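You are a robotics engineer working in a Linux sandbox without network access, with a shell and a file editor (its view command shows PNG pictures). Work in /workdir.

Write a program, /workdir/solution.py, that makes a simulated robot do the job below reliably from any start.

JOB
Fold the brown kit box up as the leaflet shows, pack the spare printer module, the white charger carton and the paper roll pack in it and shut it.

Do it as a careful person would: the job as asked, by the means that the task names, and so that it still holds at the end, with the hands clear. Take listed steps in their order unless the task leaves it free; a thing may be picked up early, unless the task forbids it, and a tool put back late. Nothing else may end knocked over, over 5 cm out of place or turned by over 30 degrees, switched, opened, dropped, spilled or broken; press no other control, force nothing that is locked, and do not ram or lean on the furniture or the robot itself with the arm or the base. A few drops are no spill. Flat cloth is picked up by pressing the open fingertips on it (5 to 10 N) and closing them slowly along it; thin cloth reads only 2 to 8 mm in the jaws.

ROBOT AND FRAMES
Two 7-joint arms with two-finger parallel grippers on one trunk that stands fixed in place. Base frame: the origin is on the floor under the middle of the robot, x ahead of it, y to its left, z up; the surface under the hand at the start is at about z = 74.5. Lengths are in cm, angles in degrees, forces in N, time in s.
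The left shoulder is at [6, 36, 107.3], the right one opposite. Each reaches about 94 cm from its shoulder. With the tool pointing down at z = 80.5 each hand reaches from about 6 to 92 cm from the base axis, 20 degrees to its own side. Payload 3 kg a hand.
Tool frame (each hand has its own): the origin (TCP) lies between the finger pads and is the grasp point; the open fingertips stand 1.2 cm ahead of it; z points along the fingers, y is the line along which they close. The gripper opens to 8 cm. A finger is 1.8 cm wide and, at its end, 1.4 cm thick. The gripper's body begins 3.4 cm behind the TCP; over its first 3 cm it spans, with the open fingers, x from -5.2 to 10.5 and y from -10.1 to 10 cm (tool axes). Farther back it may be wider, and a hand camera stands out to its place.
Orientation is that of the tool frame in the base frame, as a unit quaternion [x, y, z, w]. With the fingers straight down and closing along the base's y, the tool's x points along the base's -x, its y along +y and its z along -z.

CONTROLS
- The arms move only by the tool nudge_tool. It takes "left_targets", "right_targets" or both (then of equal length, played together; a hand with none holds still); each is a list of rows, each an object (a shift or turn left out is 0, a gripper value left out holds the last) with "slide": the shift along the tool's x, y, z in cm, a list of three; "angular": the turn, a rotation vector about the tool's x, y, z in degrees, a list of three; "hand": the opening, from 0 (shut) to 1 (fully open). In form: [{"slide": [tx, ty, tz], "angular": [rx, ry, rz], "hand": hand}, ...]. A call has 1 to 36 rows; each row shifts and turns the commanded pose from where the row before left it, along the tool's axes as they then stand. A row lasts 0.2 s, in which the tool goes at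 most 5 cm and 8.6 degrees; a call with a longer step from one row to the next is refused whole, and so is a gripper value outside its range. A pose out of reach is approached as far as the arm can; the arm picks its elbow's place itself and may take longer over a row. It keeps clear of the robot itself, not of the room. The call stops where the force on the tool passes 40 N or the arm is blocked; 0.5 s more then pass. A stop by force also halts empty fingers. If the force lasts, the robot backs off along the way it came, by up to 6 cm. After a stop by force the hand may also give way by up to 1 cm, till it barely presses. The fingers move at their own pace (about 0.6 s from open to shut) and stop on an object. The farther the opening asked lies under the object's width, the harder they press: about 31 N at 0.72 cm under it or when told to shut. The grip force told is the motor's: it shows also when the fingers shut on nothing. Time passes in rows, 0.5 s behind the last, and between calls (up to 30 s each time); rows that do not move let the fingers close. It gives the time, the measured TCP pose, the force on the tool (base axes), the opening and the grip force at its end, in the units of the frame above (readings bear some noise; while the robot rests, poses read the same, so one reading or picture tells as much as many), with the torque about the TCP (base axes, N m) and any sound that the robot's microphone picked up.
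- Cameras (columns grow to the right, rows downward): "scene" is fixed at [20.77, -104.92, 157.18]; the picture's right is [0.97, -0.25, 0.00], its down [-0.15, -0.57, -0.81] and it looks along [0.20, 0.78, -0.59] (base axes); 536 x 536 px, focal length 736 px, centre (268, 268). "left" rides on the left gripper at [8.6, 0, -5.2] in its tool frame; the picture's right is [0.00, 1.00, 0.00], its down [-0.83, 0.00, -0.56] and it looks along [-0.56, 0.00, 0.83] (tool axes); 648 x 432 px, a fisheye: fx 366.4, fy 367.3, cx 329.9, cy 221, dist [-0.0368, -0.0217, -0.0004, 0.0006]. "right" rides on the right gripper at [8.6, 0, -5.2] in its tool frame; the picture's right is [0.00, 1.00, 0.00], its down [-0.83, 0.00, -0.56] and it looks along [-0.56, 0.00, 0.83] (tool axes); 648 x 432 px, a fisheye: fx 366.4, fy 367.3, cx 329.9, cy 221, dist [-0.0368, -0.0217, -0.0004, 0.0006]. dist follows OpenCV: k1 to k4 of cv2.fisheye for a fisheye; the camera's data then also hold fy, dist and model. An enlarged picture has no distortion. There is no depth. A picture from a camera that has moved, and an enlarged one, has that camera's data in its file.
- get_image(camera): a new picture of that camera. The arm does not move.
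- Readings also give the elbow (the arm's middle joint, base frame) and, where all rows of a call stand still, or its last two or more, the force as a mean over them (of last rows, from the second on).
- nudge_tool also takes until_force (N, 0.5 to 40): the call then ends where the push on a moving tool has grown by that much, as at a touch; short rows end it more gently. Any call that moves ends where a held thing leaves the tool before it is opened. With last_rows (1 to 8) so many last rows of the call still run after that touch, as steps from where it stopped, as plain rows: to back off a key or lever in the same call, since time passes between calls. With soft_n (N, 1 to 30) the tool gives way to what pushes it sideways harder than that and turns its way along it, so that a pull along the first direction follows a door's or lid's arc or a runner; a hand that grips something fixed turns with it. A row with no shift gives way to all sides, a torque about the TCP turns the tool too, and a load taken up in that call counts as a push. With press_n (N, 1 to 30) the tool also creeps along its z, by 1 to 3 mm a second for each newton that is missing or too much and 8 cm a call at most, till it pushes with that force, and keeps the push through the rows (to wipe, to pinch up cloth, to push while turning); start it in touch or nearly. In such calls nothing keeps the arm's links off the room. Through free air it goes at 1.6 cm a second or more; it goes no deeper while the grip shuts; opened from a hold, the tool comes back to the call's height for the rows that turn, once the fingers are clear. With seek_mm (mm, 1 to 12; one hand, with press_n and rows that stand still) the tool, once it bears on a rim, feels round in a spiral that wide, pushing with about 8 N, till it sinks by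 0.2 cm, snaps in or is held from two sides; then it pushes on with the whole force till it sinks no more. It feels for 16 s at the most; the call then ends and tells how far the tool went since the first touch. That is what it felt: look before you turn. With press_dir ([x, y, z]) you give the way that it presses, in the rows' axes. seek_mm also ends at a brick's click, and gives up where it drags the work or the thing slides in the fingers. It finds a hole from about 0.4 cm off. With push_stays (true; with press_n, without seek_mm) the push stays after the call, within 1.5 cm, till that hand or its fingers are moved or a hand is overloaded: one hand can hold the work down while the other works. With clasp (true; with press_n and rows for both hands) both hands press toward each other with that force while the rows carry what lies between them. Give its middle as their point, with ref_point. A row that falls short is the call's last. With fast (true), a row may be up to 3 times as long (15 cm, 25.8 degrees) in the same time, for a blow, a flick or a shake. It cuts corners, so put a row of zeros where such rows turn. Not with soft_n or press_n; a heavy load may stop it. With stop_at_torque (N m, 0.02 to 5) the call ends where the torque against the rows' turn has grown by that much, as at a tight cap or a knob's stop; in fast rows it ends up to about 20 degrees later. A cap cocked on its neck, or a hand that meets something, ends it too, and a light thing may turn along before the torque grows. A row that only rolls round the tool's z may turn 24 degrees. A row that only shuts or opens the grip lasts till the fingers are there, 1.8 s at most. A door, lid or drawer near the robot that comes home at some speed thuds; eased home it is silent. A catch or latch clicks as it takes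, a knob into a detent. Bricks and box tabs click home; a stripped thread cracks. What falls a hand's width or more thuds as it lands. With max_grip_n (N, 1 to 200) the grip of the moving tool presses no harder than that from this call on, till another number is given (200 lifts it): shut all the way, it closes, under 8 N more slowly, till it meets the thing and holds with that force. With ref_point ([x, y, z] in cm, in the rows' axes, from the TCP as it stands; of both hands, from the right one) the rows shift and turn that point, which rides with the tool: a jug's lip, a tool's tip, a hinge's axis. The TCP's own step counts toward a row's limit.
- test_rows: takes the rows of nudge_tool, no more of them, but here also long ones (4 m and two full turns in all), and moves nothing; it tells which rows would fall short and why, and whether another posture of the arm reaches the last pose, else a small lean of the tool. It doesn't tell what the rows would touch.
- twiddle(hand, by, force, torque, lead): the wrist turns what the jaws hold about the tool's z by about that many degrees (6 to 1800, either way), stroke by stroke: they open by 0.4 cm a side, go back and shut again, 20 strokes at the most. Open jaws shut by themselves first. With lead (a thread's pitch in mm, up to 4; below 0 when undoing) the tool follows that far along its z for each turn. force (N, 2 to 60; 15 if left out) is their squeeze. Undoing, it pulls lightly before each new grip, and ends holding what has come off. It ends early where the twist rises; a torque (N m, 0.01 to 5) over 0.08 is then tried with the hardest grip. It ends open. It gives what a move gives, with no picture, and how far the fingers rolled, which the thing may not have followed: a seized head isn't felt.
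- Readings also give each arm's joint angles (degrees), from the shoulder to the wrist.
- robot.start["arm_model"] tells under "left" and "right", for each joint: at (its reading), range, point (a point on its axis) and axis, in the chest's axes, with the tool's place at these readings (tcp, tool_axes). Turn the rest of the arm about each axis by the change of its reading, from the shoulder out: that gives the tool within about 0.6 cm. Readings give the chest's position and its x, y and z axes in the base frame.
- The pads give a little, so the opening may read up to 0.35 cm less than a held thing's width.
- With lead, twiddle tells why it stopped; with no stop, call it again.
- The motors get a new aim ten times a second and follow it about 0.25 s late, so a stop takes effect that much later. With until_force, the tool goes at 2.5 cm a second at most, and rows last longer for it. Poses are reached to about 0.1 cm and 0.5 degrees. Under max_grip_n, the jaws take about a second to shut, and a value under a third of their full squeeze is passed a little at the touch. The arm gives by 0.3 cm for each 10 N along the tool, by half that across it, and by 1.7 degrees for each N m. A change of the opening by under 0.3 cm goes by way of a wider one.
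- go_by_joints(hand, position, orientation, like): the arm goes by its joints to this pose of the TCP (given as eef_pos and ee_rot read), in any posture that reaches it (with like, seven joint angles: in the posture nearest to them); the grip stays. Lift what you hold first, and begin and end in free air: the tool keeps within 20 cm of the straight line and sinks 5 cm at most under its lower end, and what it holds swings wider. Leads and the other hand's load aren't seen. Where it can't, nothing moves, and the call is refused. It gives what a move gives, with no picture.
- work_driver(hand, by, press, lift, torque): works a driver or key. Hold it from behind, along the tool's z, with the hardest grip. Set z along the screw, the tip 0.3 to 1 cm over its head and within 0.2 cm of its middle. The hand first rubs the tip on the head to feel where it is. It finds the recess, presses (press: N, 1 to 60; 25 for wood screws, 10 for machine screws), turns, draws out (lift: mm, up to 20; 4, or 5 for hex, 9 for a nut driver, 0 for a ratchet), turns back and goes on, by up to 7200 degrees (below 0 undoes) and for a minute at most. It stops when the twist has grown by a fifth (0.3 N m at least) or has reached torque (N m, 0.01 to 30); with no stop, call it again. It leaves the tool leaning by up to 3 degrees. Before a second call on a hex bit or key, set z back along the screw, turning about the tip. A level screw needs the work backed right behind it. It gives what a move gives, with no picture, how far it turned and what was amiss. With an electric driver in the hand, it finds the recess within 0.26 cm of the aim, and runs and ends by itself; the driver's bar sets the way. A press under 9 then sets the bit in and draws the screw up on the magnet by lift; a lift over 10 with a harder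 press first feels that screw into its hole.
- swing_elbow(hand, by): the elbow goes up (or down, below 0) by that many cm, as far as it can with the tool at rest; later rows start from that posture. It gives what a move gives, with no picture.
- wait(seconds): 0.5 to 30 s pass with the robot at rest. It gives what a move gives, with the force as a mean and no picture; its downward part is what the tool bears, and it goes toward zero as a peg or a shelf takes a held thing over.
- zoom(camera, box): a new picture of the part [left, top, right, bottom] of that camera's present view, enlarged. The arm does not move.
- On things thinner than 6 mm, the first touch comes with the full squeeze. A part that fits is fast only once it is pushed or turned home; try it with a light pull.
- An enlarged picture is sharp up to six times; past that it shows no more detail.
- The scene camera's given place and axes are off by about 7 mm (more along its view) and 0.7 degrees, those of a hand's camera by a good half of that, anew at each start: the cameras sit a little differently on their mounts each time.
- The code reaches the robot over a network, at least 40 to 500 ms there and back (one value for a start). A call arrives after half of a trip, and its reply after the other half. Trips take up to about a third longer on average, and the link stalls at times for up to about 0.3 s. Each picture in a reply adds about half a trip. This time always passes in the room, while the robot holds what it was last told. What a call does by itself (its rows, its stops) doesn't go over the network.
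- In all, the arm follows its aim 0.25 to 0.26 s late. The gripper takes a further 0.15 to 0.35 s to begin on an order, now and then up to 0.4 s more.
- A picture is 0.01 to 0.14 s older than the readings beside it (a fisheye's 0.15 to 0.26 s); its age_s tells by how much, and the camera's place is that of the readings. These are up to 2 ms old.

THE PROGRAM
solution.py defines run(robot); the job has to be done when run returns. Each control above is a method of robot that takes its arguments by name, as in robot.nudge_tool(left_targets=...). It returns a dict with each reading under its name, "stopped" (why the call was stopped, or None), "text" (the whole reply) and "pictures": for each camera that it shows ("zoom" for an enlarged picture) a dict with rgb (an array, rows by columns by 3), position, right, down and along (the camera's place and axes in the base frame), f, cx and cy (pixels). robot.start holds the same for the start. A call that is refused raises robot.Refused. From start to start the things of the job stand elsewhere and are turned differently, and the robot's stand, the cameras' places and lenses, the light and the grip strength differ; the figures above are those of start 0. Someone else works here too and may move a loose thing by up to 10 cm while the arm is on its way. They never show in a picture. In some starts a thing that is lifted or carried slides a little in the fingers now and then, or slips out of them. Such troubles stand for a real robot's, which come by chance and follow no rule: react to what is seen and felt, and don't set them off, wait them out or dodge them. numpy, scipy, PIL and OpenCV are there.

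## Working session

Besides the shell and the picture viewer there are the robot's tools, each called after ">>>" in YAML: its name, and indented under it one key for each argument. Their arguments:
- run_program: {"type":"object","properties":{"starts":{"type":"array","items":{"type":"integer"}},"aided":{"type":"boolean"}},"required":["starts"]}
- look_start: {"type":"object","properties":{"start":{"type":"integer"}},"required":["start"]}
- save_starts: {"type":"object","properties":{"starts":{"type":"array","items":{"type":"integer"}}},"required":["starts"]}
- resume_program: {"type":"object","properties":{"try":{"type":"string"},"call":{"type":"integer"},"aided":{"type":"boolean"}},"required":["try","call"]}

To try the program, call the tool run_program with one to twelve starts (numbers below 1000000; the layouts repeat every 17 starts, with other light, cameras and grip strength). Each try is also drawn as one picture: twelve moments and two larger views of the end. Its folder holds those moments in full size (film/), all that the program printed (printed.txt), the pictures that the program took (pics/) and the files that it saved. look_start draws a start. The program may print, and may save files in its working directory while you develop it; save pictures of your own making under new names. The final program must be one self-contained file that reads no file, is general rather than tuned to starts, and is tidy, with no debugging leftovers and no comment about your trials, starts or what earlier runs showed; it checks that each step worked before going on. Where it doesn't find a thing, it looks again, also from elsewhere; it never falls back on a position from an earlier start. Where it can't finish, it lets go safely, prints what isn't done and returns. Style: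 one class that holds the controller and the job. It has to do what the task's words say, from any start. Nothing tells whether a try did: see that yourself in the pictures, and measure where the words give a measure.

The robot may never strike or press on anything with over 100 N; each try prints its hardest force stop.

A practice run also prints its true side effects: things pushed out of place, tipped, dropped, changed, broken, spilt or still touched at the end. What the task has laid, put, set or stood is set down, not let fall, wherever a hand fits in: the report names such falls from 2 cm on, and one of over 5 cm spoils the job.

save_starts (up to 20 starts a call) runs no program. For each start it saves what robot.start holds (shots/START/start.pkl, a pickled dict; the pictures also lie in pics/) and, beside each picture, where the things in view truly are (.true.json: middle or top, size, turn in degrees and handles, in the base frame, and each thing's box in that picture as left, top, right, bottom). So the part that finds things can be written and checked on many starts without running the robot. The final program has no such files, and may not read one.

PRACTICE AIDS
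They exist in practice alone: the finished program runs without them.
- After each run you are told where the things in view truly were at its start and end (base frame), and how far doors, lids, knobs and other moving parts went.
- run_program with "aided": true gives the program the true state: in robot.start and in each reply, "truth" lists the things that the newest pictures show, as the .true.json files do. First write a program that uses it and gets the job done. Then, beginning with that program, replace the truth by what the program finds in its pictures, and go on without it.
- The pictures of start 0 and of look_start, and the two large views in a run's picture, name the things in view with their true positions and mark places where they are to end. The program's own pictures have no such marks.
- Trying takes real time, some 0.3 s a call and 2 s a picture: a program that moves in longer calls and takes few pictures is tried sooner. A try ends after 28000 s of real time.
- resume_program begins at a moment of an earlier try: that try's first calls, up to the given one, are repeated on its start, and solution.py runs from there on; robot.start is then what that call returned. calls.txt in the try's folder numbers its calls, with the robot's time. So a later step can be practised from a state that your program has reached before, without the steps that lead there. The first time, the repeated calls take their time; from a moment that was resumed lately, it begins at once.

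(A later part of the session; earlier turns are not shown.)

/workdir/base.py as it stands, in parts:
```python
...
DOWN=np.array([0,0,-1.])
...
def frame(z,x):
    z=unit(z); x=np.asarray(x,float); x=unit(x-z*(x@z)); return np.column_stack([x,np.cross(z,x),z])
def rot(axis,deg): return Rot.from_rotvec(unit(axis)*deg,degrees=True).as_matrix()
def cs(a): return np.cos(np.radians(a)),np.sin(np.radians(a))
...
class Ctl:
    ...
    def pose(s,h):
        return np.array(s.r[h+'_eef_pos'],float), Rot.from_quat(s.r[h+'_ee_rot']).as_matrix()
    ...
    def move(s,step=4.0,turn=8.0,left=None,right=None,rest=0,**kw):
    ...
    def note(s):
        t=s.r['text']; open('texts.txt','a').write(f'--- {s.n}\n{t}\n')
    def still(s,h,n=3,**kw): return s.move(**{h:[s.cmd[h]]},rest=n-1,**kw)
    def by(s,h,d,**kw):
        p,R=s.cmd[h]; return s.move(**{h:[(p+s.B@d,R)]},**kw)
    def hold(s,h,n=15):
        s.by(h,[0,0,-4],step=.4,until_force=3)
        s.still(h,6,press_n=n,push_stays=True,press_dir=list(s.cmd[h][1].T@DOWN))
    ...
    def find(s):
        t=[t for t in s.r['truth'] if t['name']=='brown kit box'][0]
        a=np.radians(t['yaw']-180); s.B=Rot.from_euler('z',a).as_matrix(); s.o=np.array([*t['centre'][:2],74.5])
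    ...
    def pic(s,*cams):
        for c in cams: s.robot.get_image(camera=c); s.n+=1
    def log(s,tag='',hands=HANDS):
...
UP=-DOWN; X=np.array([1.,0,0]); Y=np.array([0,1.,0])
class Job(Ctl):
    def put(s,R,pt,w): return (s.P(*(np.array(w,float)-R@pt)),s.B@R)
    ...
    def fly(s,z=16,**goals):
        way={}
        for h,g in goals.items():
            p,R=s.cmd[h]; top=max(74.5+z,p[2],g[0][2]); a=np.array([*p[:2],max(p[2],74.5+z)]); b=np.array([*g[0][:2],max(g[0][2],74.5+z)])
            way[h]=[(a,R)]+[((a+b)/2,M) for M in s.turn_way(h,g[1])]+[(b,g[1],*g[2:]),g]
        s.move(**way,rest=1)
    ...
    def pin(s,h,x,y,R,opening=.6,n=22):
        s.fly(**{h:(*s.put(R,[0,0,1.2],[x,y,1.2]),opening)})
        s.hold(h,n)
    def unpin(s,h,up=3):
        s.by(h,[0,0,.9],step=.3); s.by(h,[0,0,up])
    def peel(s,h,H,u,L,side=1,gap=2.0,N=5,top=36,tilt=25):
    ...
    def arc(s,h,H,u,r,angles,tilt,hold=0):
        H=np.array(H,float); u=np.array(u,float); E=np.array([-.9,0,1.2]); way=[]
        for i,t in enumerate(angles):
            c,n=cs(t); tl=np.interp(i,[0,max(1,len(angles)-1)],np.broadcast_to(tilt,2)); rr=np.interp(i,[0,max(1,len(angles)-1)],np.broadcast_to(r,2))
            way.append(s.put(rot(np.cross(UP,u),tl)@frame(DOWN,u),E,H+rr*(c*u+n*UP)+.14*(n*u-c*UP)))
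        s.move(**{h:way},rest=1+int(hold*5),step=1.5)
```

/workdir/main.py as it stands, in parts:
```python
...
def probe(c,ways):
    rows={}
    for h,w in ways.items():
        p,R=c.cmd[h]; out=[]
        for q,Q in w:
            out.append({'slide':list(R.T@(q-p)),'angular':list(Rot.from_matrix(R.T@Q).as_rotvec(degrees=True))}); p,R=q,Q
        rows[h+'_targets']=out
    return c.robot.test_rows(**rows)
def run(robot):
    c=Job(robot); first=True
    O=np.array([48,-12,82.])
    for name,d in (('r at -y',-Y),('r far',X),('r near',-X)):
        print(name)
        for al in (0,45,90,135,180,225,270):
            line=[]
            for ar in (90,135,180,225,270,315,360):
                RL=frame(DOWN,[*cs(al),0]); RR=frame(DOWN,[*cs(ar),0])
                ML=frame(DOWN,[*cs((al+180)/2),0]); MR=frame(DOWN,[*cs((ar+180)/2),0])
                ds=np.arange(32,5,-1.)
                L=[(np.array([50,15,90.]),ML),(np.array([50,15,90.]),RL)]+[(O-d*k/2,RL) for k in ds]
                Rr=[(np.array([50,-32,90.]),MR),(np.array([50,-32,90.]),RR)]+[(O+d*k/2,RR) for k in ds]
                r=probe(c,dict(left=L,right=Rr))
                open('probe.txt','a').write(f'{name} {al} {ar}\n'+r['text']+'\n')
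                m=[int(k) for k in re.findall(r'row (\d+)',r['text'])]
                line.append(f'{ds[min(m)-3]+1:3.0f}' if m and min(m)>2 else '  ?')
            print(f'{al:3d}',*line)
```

>>> run_program:
  starts: [0]
  aided: true

```text
start 0: the program ran to its end; ended at 25 s after 147 calls; force stops 0; side effects: none; picture: runs/018_start0/film.png
truly, at the start (base frame, cm): brown kit box middle [42.0, -9.6, 74.6], turned 175.0 degrees; spare printer module middle [67.0, 12.7, 76.1], turned 109.0 degrees; brown kit box inside top [42.0, -9.8, 74.8], turned 175.0 degrees; white charger carton middle [32.3, 21.2, 75.9], turned -143.0 degrees; paper roll pack middle [46.4, 25.8, 76.0], turned 125.0 degrees; leaflet middle [75.0, -16.0, 87.8], turned -83.0 degrees; brown kit box left back ear middle [53.3, -21.1, 74.6], turned to 0.0 degrees (shut 90.0, open 0.0); brown kit box left side middle [54.2, -10.7, 74.6], turned to 0.0 degrees (shut 90.0, open 0.0); brown kit box left lid wing middle [51.4, -31.3, 74.6], turned to 0.0 degrees (shut 90.0, open 0.0); brown kit box back wall middle [41.1, -20.1, 74.6], turned to -0.0 degrees (shut 90.0, open 0.0); brown kit box left front ear middle [55.1, -0.2, 74.6], turned to -0.0 degrees (shut 90.0, open 0.0); marker pen middle [81.8, 22.0, 75.4], turned 160.0 degrees; brown kit box lid middle [40.3, -30.0, 74.6], turned to 0.0 degrees (shut 90.0, open 0.0); brown kit box front wall middle [43.0, 0.8, 74.6], turned to -0.0 degrees (shut 90.0, open 0.0); brown kit box lid flap middle [39.4, -39.4, 74.6], turned to 0.0 degrees (shut 90.0, open 0.0); brown kit box wall top middle [43.2, 3.7, 74.6], turned to -0.0 degrees (shut 90.0, open 0.0)
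truly, at the end (base frame, cm): brown kit box middle [42.0, -9.6, 74.6], turned 175.0 degrees; spare printer module middle [67.0, 12.7, 76.1], turned 109.0 degrees; brown kit box inside top [42.0, -9.8, 74.8], turned 175.0 degrees; white charger carton middle [32.3, 21.2, 75.9], turned -143.0 degrees; paper roll pack middle [46.4, 25.8, 76.0], turned 125.0 degrees; leaflet middle [75.0, -16.0, 87.8], turned -83.0 degrees; brown kit box left back ear middle [53.3, -21.1, 74.6], turned to 0.0 degrees (shut 90.0, open 0.0); brown kit box left side middle [54.2, -10.7, 74.6], turned to 0.0 degrees (shut 90.0, open 0.0); brown kit box left lid wing middle [51.4, -31.3, 74.6], turned to 0.0 degrees (shut 90.0, open 0.0); brown kit box back wall middle [41.1, -20.1, 74.6], turned to -0.0 degrees (shut 90.0, open 0.0); brown kit box left front ear middle [55.1, -0.2, 74.6], turned to -0.0 degrees (shut 90.0, open 0.0); marker pen middle [81.8, 22.0, 75.4], turned 160.0 degrees; brown kit box lid middle [40.3, -30.0, 74.6], turned to 0.0 degrees (shut 90.0, open 0.0); brown kit box front wall middle [43.0, 0.8, 74.6], turned to -0.0 degrees (shut 90.0, open 0.0); brown kit box lid flap middle [39.4, -39.4, 74.6], turned to 0.0 degrees (shut 90.0, open 0.0); brown kit box wall top middle [43.2, 3.7, 74.6], turned to -0.0 degrees (shut 90.0, open 0.0)
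truly, parts that move: brown kit box left back ear turns from 90 (shut) to 0 (open) degrees: 0 at the start, 0 to 0 on the way, 0 at the end; brown kit box left side turns from 90 (shut) to 0 (open) degrees: 0 at the start, 0 to 0 on the way, 0 at the end; brown kit box left lid wing turns from 90 (shut) to 0 (open) degrees: 0 at the start, 0 to 0 on the way, 0 at the end; brown kit box back wall turns from 90 (shut) to 0 (open) degrees: -0 at the start, -0 to -0 on the way, -0 at the end; brown kit box left front ear turns from 90 (shut) to 0 (open) degrees: -0 at the start, -0 to -0 on the way, -0 at the end; brown kit box lid turns from 90 (shut) to 0 (open) degrees: 0 at the start, 0 to 0 on the way, 0 at the end; brown kit box front wall turns from 90 (shut) to 0 (open) degrees: -0 at the start, -0 to -0 on the way, -0 at the end; brown kit box lid flap turns from 90 (shut) to 0 (open) degrees: 0 at the start, 0 to 0 on the way, 0 at the end
r at -y
  0   ?   ?   ?   ?   ?   ?   ?
 45   ?   ?   ?   ?   ?   ?   ?
 90   ?   ?   ?   ?   ?   ?   ?
135   ?   ?   ?   ?   ?   ?   ?
180   ?   ?   ?   ?   ?   ?   ?
225   ?   ?   ?   ?   ?   ?   ?
270   ?   ?   ?   ?   ?   ?   ?
r far
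  0  23   ?   ?   ?   ?   ?   ?
 45  19   ?   ?   ?   ?   ?   ?
 90  19   ?   ?   ?   ?   ?   ?
135  23   ?   ?   ?   ?   ?   ?
180  19   ?   ?   ?   ?   ?   ?
225  23   ?   ?   ?   ?   ?   ?
270   ?   ?   ?   ?   ?   ?   ?
r near
  0   ?   ?   ?   ?   ?   ?   ?
 45   ?   ?   ?   ?   ?   ?   ?
 90   ?   ?   ?   ?   ?   ?   ?
135   ?   ?   ?   ?   ?   ?   ?
180   ?   ?   ?   ?   ?   ?   ?
225   ?   ?   ?   ?   ?   ?   ?
270   ?   ?   ?   ?   ?   ?   ?
```

```bash
cd /workdir && sed -n 1,30p runs/018_start0/probe.txt | cut -c1-700; grep -n -A4 "r far 90 90" runs/018_start0/probe.txt | cut -c1-900;  grep -n -A4 "r far 90 180" runs/018_start0/probe.txt | cut -c1-900
```

```text
r at -y 0 90
every row is in reach
r at -y 0 135
every row is in reach
r at -y 0 180
every row is in reach
r at -y 0 225
every row is in reach
r at -y 0 270
every row is in reach
r at -y 0 315
every row is in reach
r at -y 0 360
every row is in reach
r at -y 45 90
every row is in reach
r at -y 45 135
every row is in reach
r at -y 45 180
every row is in reach
r at -y 45 225
every row is in reach
r at -y 45 270
every row is in reach
r at -y 45 315
every row is in reach
r at -y 45 360
every row is in reach
r at -y 90 90
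every row is in reach
127:r far 90 90
128-right hand would fall short: row 17 (row 17: the arm would meet the other arm; short by 0.3 cm and 0.0 degrees; another posture of the arm reaches the last pose)
129-r far 90 135
130-every row is in reach
131-r far 90 180
131:r far 90 180
132-every row is in reach
133-r far 90 225
134-every row is in reach
135-r far 90 270
```

```bash
cd /workdir && python3 - <<'E'
s=open('main.py').read()
s=s[:s.index('def run')]+'''
def run(robot):
    c=Job(robot)
    O=np.array([44,-8,86.])
    c.move(right=[(np.array([50,-42,95.]),c.cmd['right'][1])])
    for al in (270,225,180,135,90,45,0):
        c.fly(left=(O,frame(DOWN,[*cs(al),0])))
        out=[]
        for name,d in (('r at -y',-Y),('r far',X),('r near',-X)):
            line=[]
            for ar in (90,135,180,225,270,315,360):
                RR=frame(DOWN,[*cs(ar),0]); MR=frame(DOWN,[*cs((ar+180)/2),0])
                ds=np.arange(27,5,-1.)
                Rr=[(np.array([50,-42,90.]),MR),(O+d*27+[0,-15,0],RR)]+[(O+d*k,RR) for k in ds]
                r=probe(c,dict(right=Rr))
                open('probe.txt','a').write(f'{name} {al} {ar}\\n'+r['text']+'\\n')
                m=[int(k) for k in re.findall(r'row (\\d+): the arm would meet the other',r['text'])]
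                line.append(f'{ds[min(m)-3]+1:3.0f}' if m and min(m)>2 else '  ?')
            out+=line+['|']
        print(f'{al:3d}',*out)
'''
open('main.py','w').write(s)
E
cat base.py main.py > solution.py
```

```text
(no output)
```

>>> run_program:
  starts: [0]
  aided: true

```text
start 0: the program ran to its end; ended at 49 s after 155 calls; force stops 0; side effects: none; picture: runs/019_start0/film.png
truly, at the start (base frame, cm): brown kit box middle [42.0, -9.6, 74.6], turned 175.0 degrees; spare printer module middle [67.0, 12.7, 76.1], turned 109.0 degrees; brown kit box inside top [42.0, -9.8, 74.8], turned 175.0 degrees; white charger carton middle [32.3, 21.2, 75.9], turned -143.0 degrees; paper roll pack middle [46.4, 25.8, 76.0], turned 125.0 degrees; leaflet middle [75.0, -16.0, 87.8], turned -83.0 degrees; brown kit box left back ear middle [53.3, -21.1, 74.6], turned to 0.0 degrees (shut 90.0, open 0.0); brown kit box left side middle [54.2, -10.7, 74.6], turned to 0.0 degrees (shut 90.0, open 0.0); brown kit box left lid wing middle [51.4, -31.3, 74.6], turned to 0.0 degrees (shut 90.0, open 0.0); brown kit box back wall middle [41.1, -20.1, 74.6], turned to -0.0 degrees (shut 90.0, open 0.0); brown kit box left front ear middle [55.1, -0.2, 74.6], turned to -0.0 degrees (shut 90.0, open 0.0); marker pen middle [81.8, 22.0, 75.4], turned 160.0 degrees; brown kit box lid middle [40.3, -30.0, 74.6], turned to 0.0 degrees (shut 90.0, open 0.0); brown kit box front wall middle [43.0, 0.8, 74.6], turned to -0.0 degrees (shut 90.0, open 0.0); brown kit box lid flap middle [39.4, -39.4, 74.6], turned to 0.0 degrees (shut 90.0, open 0.0); brown kit box wall top middle [43.2, 3.7, 74.6], turned to -0.0 degrees (shut 90.0, open 0.0)
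truly, at the end (base frame, cm): brown kit box middle [42.0, -9.6, 74.6], turned 175.0 degrees; spare printer module middle [67.0, 12.7, 76.1], turned 109.0 degrees; brown kit box inside top [42.0, -9.8, 74.8], turned 175.0 degrees; white charger carton middle [32.3, 21.2, 75.9], turned -143.0 degrees; paper roll pack middle [46.4, 25.8, 76.0], turned 125.0 degrees; brown kit box front wall middle [43.0, 0.8, 74.6], turned to -0.0 degrees (shut 90.0, open 0.0); brown kit box left side middle [54.2, -10.7, 74.6], turned to 0.0 degrees (shut 90.0, open 0.0); brown kit box wall top middle [43.2, 3.7, 74.6], turned to -0.0 degrees (shut 90.0, open 0.0); brown kit box back wall middle [41.1, -20.1, 74.6], turned to -0.0 degrees (shut 90.0, open 0.0); brown kit box left front ear middle [55.1, -0.2, 74.6], turned to -0.0 degrees (shut 90.0, open 0.0); brown kit box right side middle [29.9, -8.6, 74.6], turned to 0.0 degrees (shut 90.0, open 0.0); brown kit box inner wall middle [43.5, 6.5, 74.6], turned to -0.0 degrees (shut 90.0, open 0.0); brown kit box left back ear middle [53.3, -21.1, 74.6], turned to 0.0 degrees (shut 90.0, open 0.0); brown kit box right front ear middle [30.8, 1.9, 74.6], turned to -0.0 degrees (shut 90.0, open 0.0); brown kit box right back ear middle [29.0, -19.0, 74.6], turned to 0.0 degrees (shut 90.0, open 0.0); brown kit box lid flap middle [39.4, -39.4, 74.6], turned to 0.0 degrees (shut 90.0, open 0.0)
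truly, parts that move: brown kit box left back ear turns from 90 (shut) to 0 (open) degrees: 0 at the start, 0 to 0 on the way, 0 at the end; brown kit box left side turns from 90 (shut) to 0 (open) degrees: 0 at the start, 0 to 0 on the way, 0 at the end; brown kit box left lid wing turns from 90 (shut) to 0 (open) degrees: 0 at the start, 0 to 0 on the way, 0 at the end; brown kit box back wall turns from 90 (shut) to 0 (open) degrees: -0 at the start, -0 to -0 on the way, -0 at the end; brown kit box left front ear turns from 90 (shut) to 0 (open) degrees: -0 at the start, -0 to -0 on the way, -0 at the end; brown kit box lid turns from 90 (shut) to 0 (open) degrees: 0 at the start, 0 to 0 on the way, 0 at the end; brown kit box front wall turns from 90 (shut) to 0 (open) degrees: -0 at the start, -0 to -0 on the way, -0 at the end; brown kit box lid flap turns from 90 (shut) to 0 (open) degrees: 0 at the start, 0 to 0 on the way, 0 at the end
270  21  10  10  10  10  10   9 |  27  21  21  20  20  20  20 |   ?   ?   ?   ?   ?   ?   ? |
225  20  11  10  10  10   9   9 |  27  21  21  20  20  20  20 |   ?   ?   ?   ?   ?   ?   ? |
180  19   9   9   9   9   9   9 |  27  21  20  20  20  20  20 |   ?   ?   ?   ?   ?   ?   ? |
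135  18   9   9  10   9   9   9 |  27  21  21  20  20  20  20 |   ?   ?   ?   ?   ?   ?   ? |
 90  17   9  10  10   9   9   9 |  27  21  20  20  20  20  20 |   ?   ?   ?   ?   ?   ?   ? |
 45  14  10  10  10   9   9   9 |  27  21  21  20  20  20  20 |   ?   ?   ?   ?   ?   ?   ? |
  0  15   9  10   9   9   9   9 |  27  21  21  20  20  20  20 |   ?   ?   ?   ?   ?   ?   ? |
```

```bash
cd /workdir && python3 - <<'E'
s=open('main.py').read()
s=s[:s.index('def run')]+'''
def run(robot):
    c=Job(robot)
    c.move(right=[(np.array([50,-42,95.]),c.cmd['right'][1])])
    for O in ([36,-8,80],[48,-8,80],[40,-22,80],[55,-18,80]):
      O=np.array(O,float)
      for tl in (0,20):
        c.fly(left=(O,rot(-X,tl)@frame(DOWN,-X)))
        line=[]
        for phi in range(-180,1,15):
                d=np.array([*cs(phi),0]); ar=180 if phi<-90 else 360
                RR=frame(DOWN,[*cs(ar),0]); MR=frame(DOWN,[*cs((ar+180)/2),0])
                ds=np.arange(24,5,-1.)
                Rr=[(np.array([50,-42,90.]),MR),(O+d*24+[0,-5,0],RR)]+[(O+d*k,RR) for k in ds]
                r=probe(c,dict(right=Rr))
                open('probe.txt','a').write(f'{O} {phi} {ar}\\n'+r['text']+'\\n')
                m=[int(k) for k in re.findall(r'row (\\d+): the arm would meet the other',r['text'])]
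                line.append(f'{ds[min(m)-3]+1:3.0f}' if m and min(m)>2 else '  ?')
        print(O,f'{tl:2d}',*line,c.r['left_joint angles'],c.r['left_elbow'])
'''
open('main.py','w').write(s)
E
cat base.py main.py > solution.py
```

```text
(no output)
```

>>> run_program:
  starts: [0]
  aided: true

```text
start 0: the program ran to its end; ended at 43 s after 113 calls; force stops 0; side effects: none; picture: runs/020_start0/film.png
truly, at the start (base frame, cm): brown kit box middle [42.0, -9.6, 74.6], turned 175.0 degrees; spare printer module middle [67.0, 12.7, 76.1], turned 109.0 degrees; brown kit box inside top [42.0, -9.8, 74.8], turned 175.0 degrees; white charger carton middle [32.3, 21.2, 75.9], turned -143.0 degrees; paper roll pack middle [46.4, 25.8, 76.0], turned 125.0 degrees; leaflet middle [75.0, -16.0, 87.8], turned -83.0 degrees; brown kit box left back ear middle [53.3, -21.1, 74.6], turned to 0.0 degrees (shut 90.0, open 0.0); brown kit box left side middle [54.2, -10.7, 74.6], turned to 0.0 degrees (shut 90.0, open 0.0); brown kit box left lid wing middle [51.4, -31.3, 74.6], turned to 0.0 degrees (shut 90.0, open 0.0); brown kit box back wall middle [41.1, -20.1, 74.6], turned to -0.0 degrees (shut 90.0, open 0.0); brown kit box left front ear middle [55.1, -0.2, 74.6], turned to -0.0 degrees (shut 90.0, open 0.0); marker pen middle [81.8, 22.0, 75.4], turned 160.0 degrees; brown kit box lid middle [40.3, -30.0, 74.6], turned to 0.0 degrees (shut 90.0, open 0.0); brown kit box front wall middle [43.0, 0.8, 74.6], turned to -0.0 degrees (shut 90.0, open 0.0); brown kit box lid flap middle [39.4, -39.4, 74.6], turned to 0.0 degrees (shut 90.0, open 0.0); brown kit box wall top middle [43.2, 3.7, 74.6], turned to -0.0 degrees (shut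 90.0, open 0.0)
truly, at the end (base frame, cm): brown kit box middle [42.0, -9.6, 74.6], turned 175.0 degrees; spare printer module middle [67.0, 12.7, 76.1], turned 109.0 degrees; brown kit box inside top [42.0, -9.8, 74.8], turned 175.0 degrees; white charger carton middle [32.3, 21.2, 75.9], turned -143.0 degrees; paper roll pack middle [46.4, 25.8, 76.0], turned 125.0 degrees; brown kit box left back ear middle [53.3, -21.1, 74.6], turned to 0.0 degrees (shut 90.0, open 0.0); brown kit box left side middle [54.2, -10.7, 74.6], turned to 0.0 degrees (shut 90.0, open 0.0); brown kit box left lid wing middle [51.4, -31.3, 74.6], turned to 0.0 degrees (shut 90.0, open 0.0); brown kit box back wall middle [41.1, -20.1, 74.6], turned to -0.0 degrees (shut 90.0, open 0.0); brown kit box left front ear middle [55.1, -0.2, 74.6], turned to -0.0 degrees (shut 90.0, open 0.0); leaflet middle [75.0, -16.0, 87.8], turned -83.0 degrees; brown kit box lid middle [40.3, -30.0, 74.6], turned to 0.0 degrees (shut 90.0, open 0.0); brown kit box lid flap middle [39.4, -39.4, 74.6], turned to 0.0 degrees (shut 90.0, open 0.0); brown kit box front wall middle [43.0, 0.8, 74.6], turned to -0.0 degrees (shut 90.0, open 0.0); brown kit box wall top middle [43.2, 3.7, 74.6], turned to -0.0 degrees (shut 90.0, open 0.0); brown kit box right back ear middle [29.0, -19.0, 74.6], turned to 0.0 degrees (shut 90.0, open 0.0)
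truly, parts that move: brown kit box left back ear turns from 90 (shut) to 0 (open) degrees: 0 at the start, 0 to 0 on the way, 0 at the end; brown kit box left side turns from 90 (shut) to 0 (open) degrees: 0 at the start, 0 to 0 on the way, 0 at the end; brown kit box left lid wing turns from 90 (shut) to 0 (open) degrees: 0 at the start, 0 to 0 on the way, 0 at the end; brown kit box back wall turns from 90 (shut) to 0 (open) degrees: -0 at the start, -0 to -0 on the way, -0 at the end; brown kit box left front ear turns from 90 (shut) to 0 (open) degrees: -0 at the start, -0 to -0 on the way, -0 at the end; brown kit box lid turns from 90 (shut) to 0 (open) degrees: 0 at the start, 0 to 0 on the way, 0 at the end; brown kit box front wall turns from 90 (shut) to 0 (open) degrees: -0 at the start, -0 to -0 on the way, -0 at the end; brown kit box lid flap turns from 90 (shut) to 0 (open) degrees: 0 at the start, 0 to 0 on the way, 0 at the end
[36. -8. 80.]  0   ?   ?   ?   ?   ?  17   9   9   9   9   9   9  18 [33.3, 27.5, 20.2, 129.3, -21.1, 26.2, 70.4] [22.64, 21.88, 131.89]
[36. -8. 80.] 20   ?   ?   ?   ?   ?  16   ?   ?   ?   ?   ?   ?   7 [25.5, 28.4, 28.0, 139.2, 9.9, -0.2, 39.1] [23.71, 23.55, 131.74]
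[48. -8. 80.]  0  20  18  18  19   9   9   9   9   9   9   9  17  21 [28.7, 35.7, 17.1, 113.4, -18.3, 33.4, 58.0] [26.66, 21.98, 128.36]
[48. -8. 80.] 20  20  16  18  17   ?   ?   ?   ?   ?   ?   ?   7   8 [18.1, 36.4, 26.1, 122.4, 1.9, 11.8, 36.1] [28.4, 24.89, 128.38]
[ 40. -22.  80.]  0   ?   ?   ?   ?   ?  10   9   9   9   9  12  18  18 [44.0, 44.2, 17.4, 97.2, -18.1, 41.3, 70.5] [24.14, 15.18, 124.35]
[ 40. -22.  80.] 20   ?   ?   ?   ?   ?   ?   ?   ?   ?   ?   ?   7   8 [36.8, 42.8, 21.8, 109.5, -8.7, 14.0, 59.1] [25.65, 17.28, 125.67]
[ 55. -18.  80.]  0  21  19  14  10  10  10  10  10  10   9  17  21  25 [36.4, 53.5, 14.8, 79.3, -15.8, 49.1, 55.9] [29.06, 16.35, 119.74]
[ 55. -18.  80.] 20  19  17   ?   ?   ?   ?   ?   ?   ?   ?   ?   ?  17 [24.9, 50.9, 24.1, 93.8, -6.4, 25.3, 44.0] [30.76, 20.67, 121.56]
```

```bash
cd /workdir
python3 - <<'E'
s=open('base.py').read()
s=s.replace("""        t=s.r['text']; open('texts.txt','a').write(f'--- {s.n}\\n{t}\\n')""","""        t=s.r['text']; open('texts.txt','a').write(f'--- {s.n}\\n{t}\\n')
        for l in t.split('\\n'):
            if 'out of reach' in l or 'sound' in l or 'heard' in l or 'click' in l: print('  !!',s.n,l[:200])""")
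open('base.py','w').write(s)
E
cat > main.py <<'E'
def side(c,w,h,sx):
    u=X*sx; dy=4.5 if w=='left' else -4.5; H=[9.66*sx,dy,.14]
    c.fly(**{w:c.put(frame(DOWN,u),[0,0,0],[17*sx,dy*2,12]),h:c.put(frame(DOWN,-u),[0,0,0],[-2*sx,-dy,12])})
    c.pin(h,-2*sx,-dy,frame(DOWN,-u)); c.log('pin')
    c.peel(w,H,u,5.05,tilt=0,N=6)
    c.arc(w,H,u,(4.6,4.2),np.linspace(42,142,15),(0,25),hold=4); c.log('arc')
    c.arc(w,H,u,(4.2,4.6),np.linspace(135,70,5),(25,10)); c.log('back')
    c.by(w,[0,0,8]); c.unpin(h,10); c.log('free')
def run(robot):
    c=Job(robot)
    side(c,'left','right',-1)
    c.find()
    R=frame(DOWN,Y)
    c.move(right=[(np.array([45,-40,95.]),c.cmd['right'][1])])
    c.fly(left=(*c.put(R,[0,0,0],[-9.8,0,3.5]),.4))
    c.move(left=[(*c.cmd['left'],0)],rest=3); c.log('pinch')
    p,R=c.cmd['left']
    c.move(left=[(p+[0,-6,0],rot(UP,5)@R)],step=1.5,turn=3,rest=1); c.log('moved')
    c.move(left=[(*c.cmd['left'],.4)],rest=3); c.by('left',[0,0,10]); c.find(); c.log('free')
    side(c,'right','left',1)
    c.pic('scene')
E
cat base.py main.py > solution.py
```

```text
(no output)
```

>>> run_program:
  starts: [0]
  aided: true

```text
start 0: the program ran to its end; ended at 108 s after 45 calls; force stops 2, the hardest at 40 N; side effects: none; picture: runs/021_start0/film.png
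truly, at the start (base frame, cm): brown kit box middle [42.0, -9.6, 74.6], turned 175.0 degrees; spare printer module middle [67.0, 12.7, 76.1], turned 109.0 degrees; brown kit box inside top [42.0, -9.8, 74.8], turned 175.0 degrees; white charger carton middle [32.3, 21.2, 75.9], turned -143.0 degrees; paper roll pack middle [46.4, 25.8, 76.0], turned 125.0 degrees; leaflet middle [75.0, -16.0, 87.8], turned -83.0 degrees; brown kit box left back ear middle [53.3, -21.1, 74.6], turned to 0.0 degrees (shut 90.0, open 0.0); brown kit box left side middle [54.2, -10.7, 74.6], turned to 0.0 degrees (shut 90.0, open 0.0); brown kit box left lid wing middle [51.4, -31.3, 74.6], turned to 0.0 degrees (shut 90.0, open 0.0); brown kit box back wall middle [41.1, -20.1, 74.6], turned to -0.0 degrees (shut 90.0, open 0.0); brown kit box left front ear middle [55.1, -0.2, 74.6], turned to -0.0 degrees (shut 90.0, open 0.0); marker pen middle [81.8, 22.0, 75.4], turned 160.0 degrees; brown kit box lid middle [40.3, -30.0, 74.6], turned to 0.0 degrees (shut 90.0, open 0.0); brown kit box front wall middle [43.0, 0.8, 74.6], turned to -0.0 degrees (shut 90.0, open 0.0); brown kit box lid flap middle [39.4, -39.4, 74.6], turned to 0.0 degrees (shut 90.0, open 0.0); brown kit box wall top middle [43.2, 3.7, 74.6], turned to -0.0 degrees (shut 90.0, open 0.0)
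truly, at the end (base frame, cm): brown kit box middle [43.4, -10.3, 74.7], turned 176.0 degrees; spare printer module middle [67.0, 12.7, 76.1], turned 109.0 degrees; brown kit box inside top [43.4, -10.5, 74.8], turned 176.0 degrees; white charger carton middle [32.3, 21.2, 75.9], turned -143.0 degrees; paper roll pack middle [46.4, 25.8, 76.0], turned 125.0 degrees; brown kit box front wall middle [44.2, 0.1, 74.7], turned to 0.0 degrees (shut 90.0, open 0.0); brown kit box wall top middle [44.4, 3.0, 74.7], turned to -0.0 degrees (shut 90.0, open 0.0); brown kit box right front ear middle [32.0, 1.1, 75.0], turned to -0.0 degrees (shut 90.0, open 0.0); brown kit box right side middle [31.2, -9.4, 75.0], turned to 7.0 degrees (shut 90.0, open 0.0); brown kit box inner wall middle [44.6, 5.9, 74.7], turned to -0.0 degrees (shut 90.0, open 0.0); brown kit box left side middle [55.6, -11.2, 74.7], turned to 0.1 degrees (shut 90.0, open 0.0); brown kit box left back ear middle [54.7, -21.6, 74.7], turned to 0.0 degrees (shut 90.0, open 0.0); brown kit box back wall middle [42.6, -20.7, 74.7], turned to -0.0 degrees (shut 90.0, open 0.0); brown kit box left front ear middle [56.4, -0.8, 74.7], turned to 0.1 degrees (shut 90.0, open 0.0); brown kit box right back ear middle [30.4, -19.8, 75.0], turned to 0.1 degrees (shut 90.0, open 0.0); leaflet middle [75.0, -16.0, 87.8], turned -83.0 degrees
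truly, parts that move: brown kit box left back ear turns from 90 (shut) to 0 (open) degrees: 0 at the start, 0 to 0.1 on the way, 0 at the end; brown kit box left side turns from 90 (shut) to 0 (open) degrees: 0 at the start, 0 to 5.2 on the way, 0.1 at the end; brown kit box left lid wing turns from 90 (shut) to 0 (open) degrees: 0 at the start, 0 to 0 on the way, 0 at the end; brown kit box back wall turns from 90 (shut) to 0 (open) degrees: -0 at the start, -0 to 0.1 on the way, -0 at the end; brown kit box left front ear turns from 90 (shut) to 0 (open) degrees: -0 at the start, -0 to 0.1 on the way, 0.1 at the end; brown kit box lid turns from 90 (shut) to 0 (open) degrees: 0 at the start, -0.1 to 0 on the way, -0 at the end; brown kit box front wall turns from 90 (shut) to 0 (open) degrees: -0 at the start, -0 to 0.1 on the way, 0 at the end; brown kit box lid flap turns from 90 (shut) to 0 (open) degrees: 0 at the start, 0 to 0 on the way, 0 at the end
ft hand out of reach, approached as far as the arm can: row 1 (row 1: the arm would meet the other arm; short by 0.5 cm and 0.0 degrees)
#18 54 back l[-14.59   5.54   5.95] F[ 0.2 -0.1  0. ] ERR2.4,10 r[ 2.14 -4.38  1.52] F[-2.4 -3.  23.3] box[0.2 0.  0.1] 175 t0 rs=8 
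  !! 19 left hand out of reach, approached as far as the arm can: row 1 (row 1: the arm would meet the other arm; short by 3.9 cm and 0.0 degrees)
#21 58 free l[-14.6    5.52   5.95] F[ 0.4 -0.2  0.7] ERR7.9,10 r[ 2.05 -4.62 11.62] F[ 0.6 -0.3  0.3] box[0.1 0.  0.1] 175 t0 rs=8 
STOP stopped in row 17 (left hand): the force on the tool passed its limit at 40 N (the readings are from after the stop); the commanded pose is now the measured one
#24 66 pinch l[-12.58   1.13   1.91] F[0.  0.2 1.5] ERR3.4,10 r[  5.37 -29.83  20.22] F[ 0.1 -0.2 -0.1] box[-0.3  0.1  0.1] 175 t0 rlw=1 rs=6 
#25 68 moved l[-11.9   -4.77   1.81] F[0.3 1.4 2.1] ERR3.3,10 r[  5.37 -29.85  20.22] F[-0.5 -0.5  0.5] box[-0.3 -0.4  0.1] 176 t0 rlw=1 rs=6 
#27 71 free l[-11.79  -4.26  11.47] F[-0.6 -1.4  0.5] ERR2.5,10 r[  3.5  -29.32  20.21] F[ 0.6 -0.2 -0.2] box[0.  0.  0.1] 176 t0 rlw=1 rs=7 
STOP stopped in row 7 (left hand): the force on the tool passed its limit at 40 N (the readings are from after the stop); the commanded pose is now the measured one
#31 80 pin l[-4.89  5.56  1.62] F[-2.9  5.5 20.2] ERR3.1,10 r[16.84 -8.96 11.77] F[0.1 0.  0. ] box[0.  0.  0.1] 176 t0 rs=7 
#36 88 edge r[15.63 -4.69  1.25] F[1.4 0.4 1.4] box[0.  0.  0.1] 176 t0 rs=7 stop
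#37 89 press r[15.61 -4.7   1.25] F[ 4.5 -0.4  1.4] box[0.  0.  0.1] 176 t0 rs=7 
STOP stopped in row 4 (left hand): the arm was blocked (hand on something outside); the commanded pose is now the measured one
#38 91 walk r[15.61 -4.61  1.49] F[1.  0.4 1.3] ERR0.2,5 box[0.  0.  0.1] 176 t0 ls=5 rs=7 stop
   B [14.83 -2.31  0.04]
#39 94 lift r[13.57 -4.43  3.8 ] F[ 0.5  0.3 -0.6] ERR0.2,5 box[0.  0.  0.1] 176 t0 rs=7 
#40 102 arc l[-4.88  5.51  1.62] F[-3.   3.  21.9] ERR3.1,10 r[ 7.89 -4.34  3.58] F[-0.1 -0.   0.1] ERR0.2,5 box[0.  0.  0.1] 176 t0 rs=7 
#41 104 back l[-4.87  5.51  1.62] F[-2.7  2.8 22.9] ERR3.1,10 r[12.55 -4.23  5.42] F[ 0.2  0.3 -0.2] ERR0.3,5 box[0.  0.  0.1] 176 t0 rs=7 
  !! 44 left hand out of reach, approached as far as the arm can: row 2 (row 2: the arm would meet the other arm; short by 2.2 cm and 0.0 degrees)
#44 107 free l[-4.09  5.62  5.79] F[0.  0.  0.2] ERR6.6,11 r[12.5  -3.37 13.55] F[-0.5  0.2  0.3] ERR1.1,5 box[0.  0.  0.2] 176 t0 rs=7
```

```bash
cd /workdir && head -c 2500 runs/021_start0/printed.txt; grep -E "^---|joint angles|elbow" runs/021_start0/texts.txt | sed -n 50,75p
```

```text
#4 12 pin l[-17.29   8.85  11.7 ] F[ 0.  -0.1  0.3] r[ 2.03 -4.41  1.52] F[-4.5 -1.4 19.7] box[0.  0.  0.1] 175 t0 
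  !! 5 left hand out of reach, approached as far as the arm can: row 3 (row 3: the arm would meet the other arm; short by 1.2 cm and 1.0 degrees)
#12 44 edge l[-15.62   5.63   1.37] F[0.4 0.4 0.1] ERR13.0,1 box[0.1 0.  0.1] 175 t0 stop
#13 45 press l[-15.58   5.63   1.37] F[-4.8 -0.5  0.3] ERR13.0,1 box[0.1 0.  0.1] 175 t0 
#14 47 walk l[-15.55   5.46   1.59] F[-4.5  1.5 -0.9] ERR13.0,1 box[0.1 0.  0.1] 175 t0 rs=4 
   B [-14.52   3.29   0.09]
#15 50 lift l[-14.91   5.62   3.58] F[-4.9 -0.3 -2.3] ERR12.9,1 box[0.1 0.  0.1] 175 t0 rs=28 
  !! 16 left hand out of reach, approached as far as the arm can: row 2 (row 2: the arm would meet the other arm; short by 0.5 cm and 0.0 degrees)
#17 54 arc l[-14.59   5.54   5.95] F[-0.   0.2 -0.1] ERR7.3,25 r[ 2.14 -4.38  1.52] F[-2.7 -2.2 23.2] box[0.2 0.  0.1] 175 t0 rs=8 
  !! 18 left hand out of reach, approached as far as the arm can: row 1 (row 1: the arm would meet the other arm; short by 0.5 cm and 0.0 degrees)
#18 54 back l[-14.59   5.54   5.95] F[ 0.2 -0.1  0. ] ERR2.4,10 r[ 2.14 -4.38  1.52] F[-2.4 -3.  23.3] box[0.2 0.  0.1] 175 t0 rs=8 
  !! 19 left hand out of reach, approached as far as the arm can: row 1 (row 1: the arm would meet the other arm; short by 3.9 cm and 0.0 degrees)
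#21 58 free l[-14.6    5.52   5.95] F[ 0.4 -0.2  0.7] ERR7.9,10 r[ 2.05 -4.62 11.62] F[ 0.6 -0.3  0.3] box[0.1 0.  0.1] 175 t0 rs=8 
STOP stopped in row 17 (left hand): the force on the tool passed its limit at 40 N (the readings are from after the stop); the commanded pose is now the measured one
#24 66 pinch l[-12.58   1.13   1.91] F[0.  0.2 1.5] ERR3.4,10 r[  5.37 -29.83  20.22] F[ 0.1 -0.2 -0.1] box[-0.3  0.1  0.1] 175 t0 rlw=1 rs=6 
#25 68 moved l[-11.9   -4.77   1.81] F[0.3 1.4 2.1] ERR3.3,10 r[  5.37 -29.85  20.22] F[-0.5 -0.5  0.5] box[-0.3 -0.4  0.1] 176 t0 rlw=1 rs=6 
#27 71 free l[-11.79  -4.26  11.47] F[-0.6 -1.4  0.5] ERR2.5,10 r[  3.5  -29.32  20.21] F[ 0.6 -0.2 -0.2] box[0.  0.  0.1] 176 t0 rlw=1 rs=7 
STOP stopped in row 7 (left hand): the force on the tool passed its limit at 40 N (the readings are from after the stop); the commanded pose is now the measured one
#31 80 pin l[-4.89  5.56  1.62] F[-2.9  5.5 20.2] ERR3.1,10 r[16.84 -8.96 11.77] F[0.1 0.  0. ] box[0.  0.  0.1] 176 t0 rs=7 
#36 88 edge r[15.63 -4.69  1.25] F[1.4 0.4 1.4] box[0.  0.  0.1] 176 t0 rs=7 stop
#37 89 press r[15.61 -4.7   1.25] Fright_elbow: [24.28, -27.72, 133.08]
--- 11
left_joint angles: [38.3, 25.2, 17.5, 145.1, -35.9, 13.0, 82.2]
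left_elbow: [20.83, 21.25, 132.4]
right_joint angles: [22.1, 23.4, 5.4, 146.7, -13.2, 10.1, -134.7]
right_elbow: [24.28, -27.72, 133.08]
--- 12
left_joint angles: [37.2, 25.7, 17.7, 144.2, -35.4, 13.5, 80.6]
left_elbow: [21.35, 21.61, 132.08]
right_joint angles: [22.1, 23.4, 5.4, 146.7, -13.2, 10.1, -134.7]
right_elbow: [24.28, -27.72, 133.08]
--- 13
left_joint angles: [36.8, 25.8, 18.0, 144.1, -35.1, 13.7, 80.2]
left_elbow: [21.06, 21.42, 132.38]
right_joint angles: [22.1, 23.4, 5.4, 146.6, -13.2, 10.1, -134.7]
right_elbow: [24.28, -27.72, 133.08]
--- 14
left_joint angles: [48.6, 24.6, 10.7, 141.1, -22.2, 22.6, 78.2]
left_elbow: [18.46, 19.56, 132.65]
right_joint angles: [22.1, 23.5, 5.3, 146.6, -13.2, 10.1, -134.6]
right_elbow: [24.42, -27.54, 132.97]
--- 15
left_joint angles: [42.8, 20.9, 14.2, 145.6, -20.4, 15.2, 71.4]
left_elbow: [18.34, 21.78, 134.26]
right_joint angles: [22.1, 23.5, 5.3, 146.6, -13.2, 10.1, -134.5]
right_elbow: [24.42, -27.54, 132.97]
```

View /workdir/runs/021_start0/film.png

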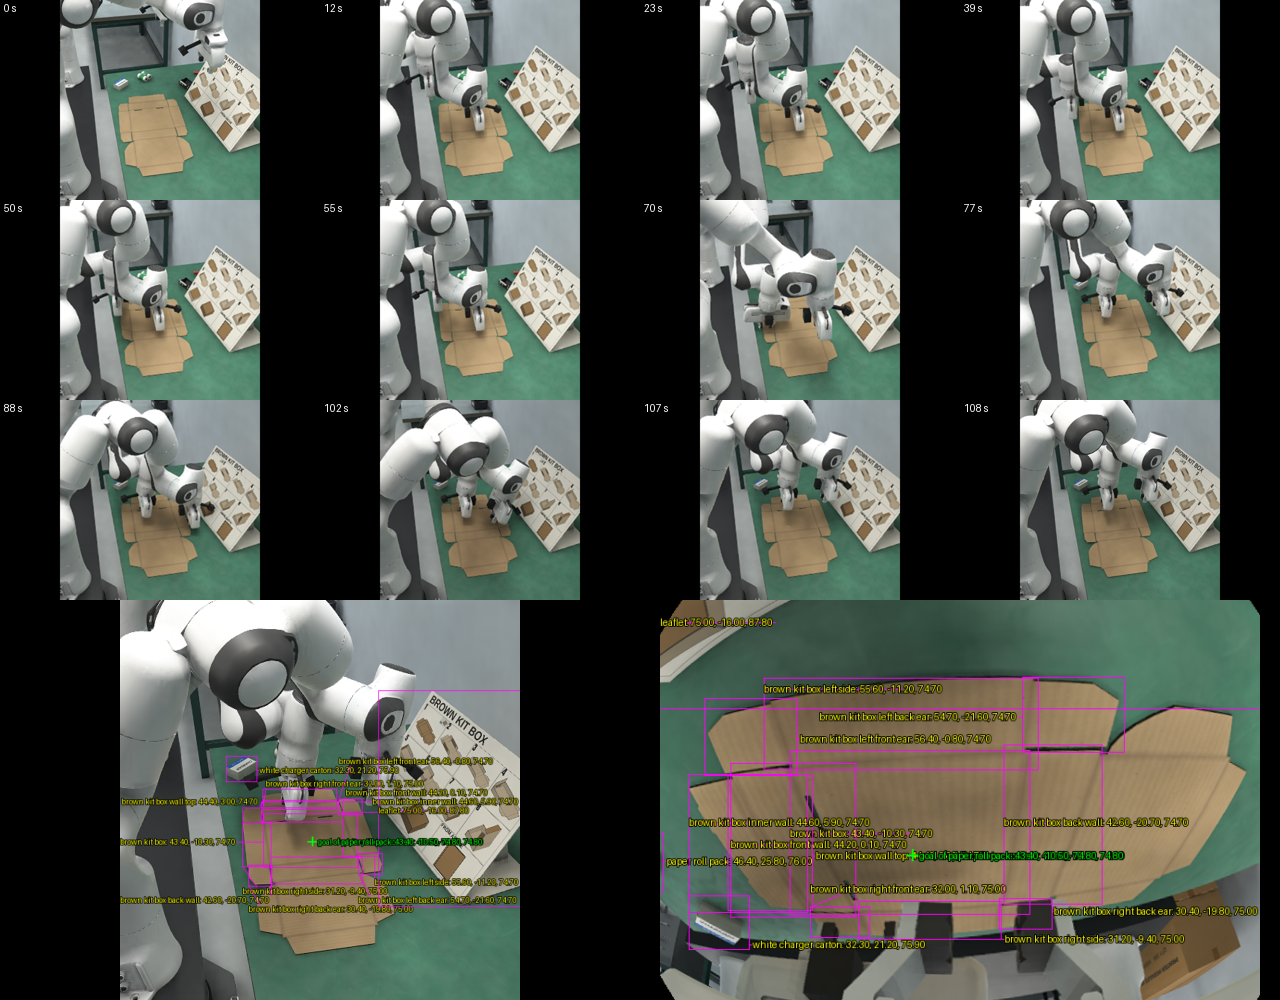

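```bash
cd /workdir && grep -A1 -E "^\[48. -8. 80.\] (-180|-150|-135|-120|-30|-15) " runs/020_start0/probe.txt | cut -c1-420 | head -40; grep -A1 -E "^\[36. -8. 80.\] (-180|-135) " runs/020_start0/probe.txt | cut -c1-420; ls runs/021_start0/film
```

```text
[48. -8. 80.] -180 180
right hand would fall short: row 8, 9, 10, 11, 12, 13, 14, 15, 16, 17, 18, 19, 20, 21 (row 8: the arm would meet the other arm; short by 1.1 cm and 0.0 degrees; no clear posture reaches the last pose from here; it does with the tool turned by [30.0, 0.0, 0.0] degrees about the base axes)
--
[48. -8. 80.] -150 180
right hand would fall short: row 10, 15, 16, 17, 18, 19, 20, 21 (row 10: the arm would meet the other arm; short by 0.9 cm and 0.0 degrees; no clear posture reaches the last pose from here; it does with the tool turned by [11.0, -11.0, 0.0] degrees about the base axes)
[48. -8. 80.] -135 180
right hand would fall short: row 9, 16, 17, 18, 19, 20, 21 (row 9: the arm would meet the other arm; short by 1.0 cm and 0.0 degrees; no clear posture reaches the last pose from here; it does with the tool turned by [11.0, -11.0, 0.0] degrees about the base axes)
[48. -8. 80.] -120 180
right hand would fall short: row 19, 20, 21 (row 19: the arm would meet the other arm; short by 0.8 cm and 0.0 degrees; no clear posture reaches the last pose from here; it does with the tool turned by [11.0, -11.0, 0.0] degrees about the base axes)
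--
[48. -8. 80.] -30 360
right hand would fall short: row 19, 20, 21 (row 19: the arm would meet the other arm; short by 1.1 cm and 0.0 degrees; no clear posture reaches the last pose from here; it does with the tool turned by [11.0, 11.0, 0.0] degrees about the base axes)
[48. -8. 80.] -15 360
right hand would fall short: row 11, 12, 13, 14, 15, 16, 17, 18, 19, 20, 21 (row 11: the arm would meet the other arm; short by 1.1 cm and 0.0 degrees; no clear posture reaches the last pose from here; it does with the tool turned by [11.0, 11.0, 0.0] degrees about the base axes)
--
[48. -8. 80.] -180 180
right hand would fall short: row 8, 9, 10, 11, 12, 13, 14, 15, 16, 17, 18, 19, 20, 21 (row 8: the arm would meet the other arm; short by 0.7 cm and 0.0 degrees; no clear posture reaches the last pose from here; it does with the tool turned by [15.0, 0.0, 0.0] degrees about the base axes)
--
[48. -8. 80.] -150 180
right hand would fall short: row 10, 17, 18, 19, 20, 21 (row 10: the arm would meet the other arm; short by 0.7 cm and 0.0 degrees; another posture of the arm reaches the last pose)
[48. -8. 80.] -135 180
right hand would fall short: row 11, 17, 18, 19, 20, 21 (row 11: the arm would meet the other arm; short by 1.0 cm and 0.0 degrees; another posture of the arm reaches the last pose)
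[48. -8. 80.] -120 180
every row is in reach
--
[48. -8. 80.] -30 360
every row is in reach
[48. -8. 80.] -15 360
right hand would fall short: row 21 (row 21: the arm would meet the other arm; short by 0.9 cm and 0.0 degrees; no clear posture reaches the last pose from here; it does with the tool turned by [15.0, 0.0, 0.0] degrees about the base axes)
[36. -8. 80.] -180 180
right hand would fall short: row 2, 3, 4, 5, 6, 7, 8, 9, 10, 11, 12, 13, 14, 15, 16, 17, 18, 19, 20, 21 (row 2: joint 4 at its end (1 is at the shoulder); short by 23.3 cm and 0.0 degrees; no clear posture reaches the last pose from here; it does with the tool turned by [30.0, 0.0, 0.0] degrees about the base axes)
--
[36. -8. 80.] -135 180
right hand would fall short: row 2, 3, 4, 5, 6, 7, 8, 9, 10, 11, 12, 13, 14, 15, 16, 17, 18, 19, 20, 21 (row 2: joint 4 at its end (1 is at the shoulder); short by 14.2 cm and 0.0 degrees; no clear posture reaches the last pose from here; it does with the tool turned by [15.0, 0.0, 0.0] degrees about the base axes)
--
[36. -8. 80.] -180 180
right hand would fall short: row 2, 3, 4, 5, 6, 9, 10, 11, 12, 13, 14, 15, 16, 17, 18, 19, 20, 21 (row 2: joint 4 at its end (1 is at the shoulder); short by 23.3 cm and 0.0 degrees; no clear posture reaches the last pose from here; it does with the tool turned by [11.0, -11.0, 0.0] degrees about the base axes)
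--
[36. -8. 80.] -135 180
right hand would fall short: row 2, 3, 4, 5, 6, 7, 8, 9, 10, 11, 12, 13, 14, 15, 16, 17, 18, 19, 20, 21 (row 2: joint 4 at its end (1 is at the shoulder); short by 14.2 cm and 0.0 degrees; another posture of the arm reaches the last pose)
00_0s.png
01_12s.png
02_23s.png
03_39s.png
04_50s.png
05_55s.png
06_70s.png
07_77s.png
08_88s.png
09_102s.png
10_107s.png
11_108s.png
```

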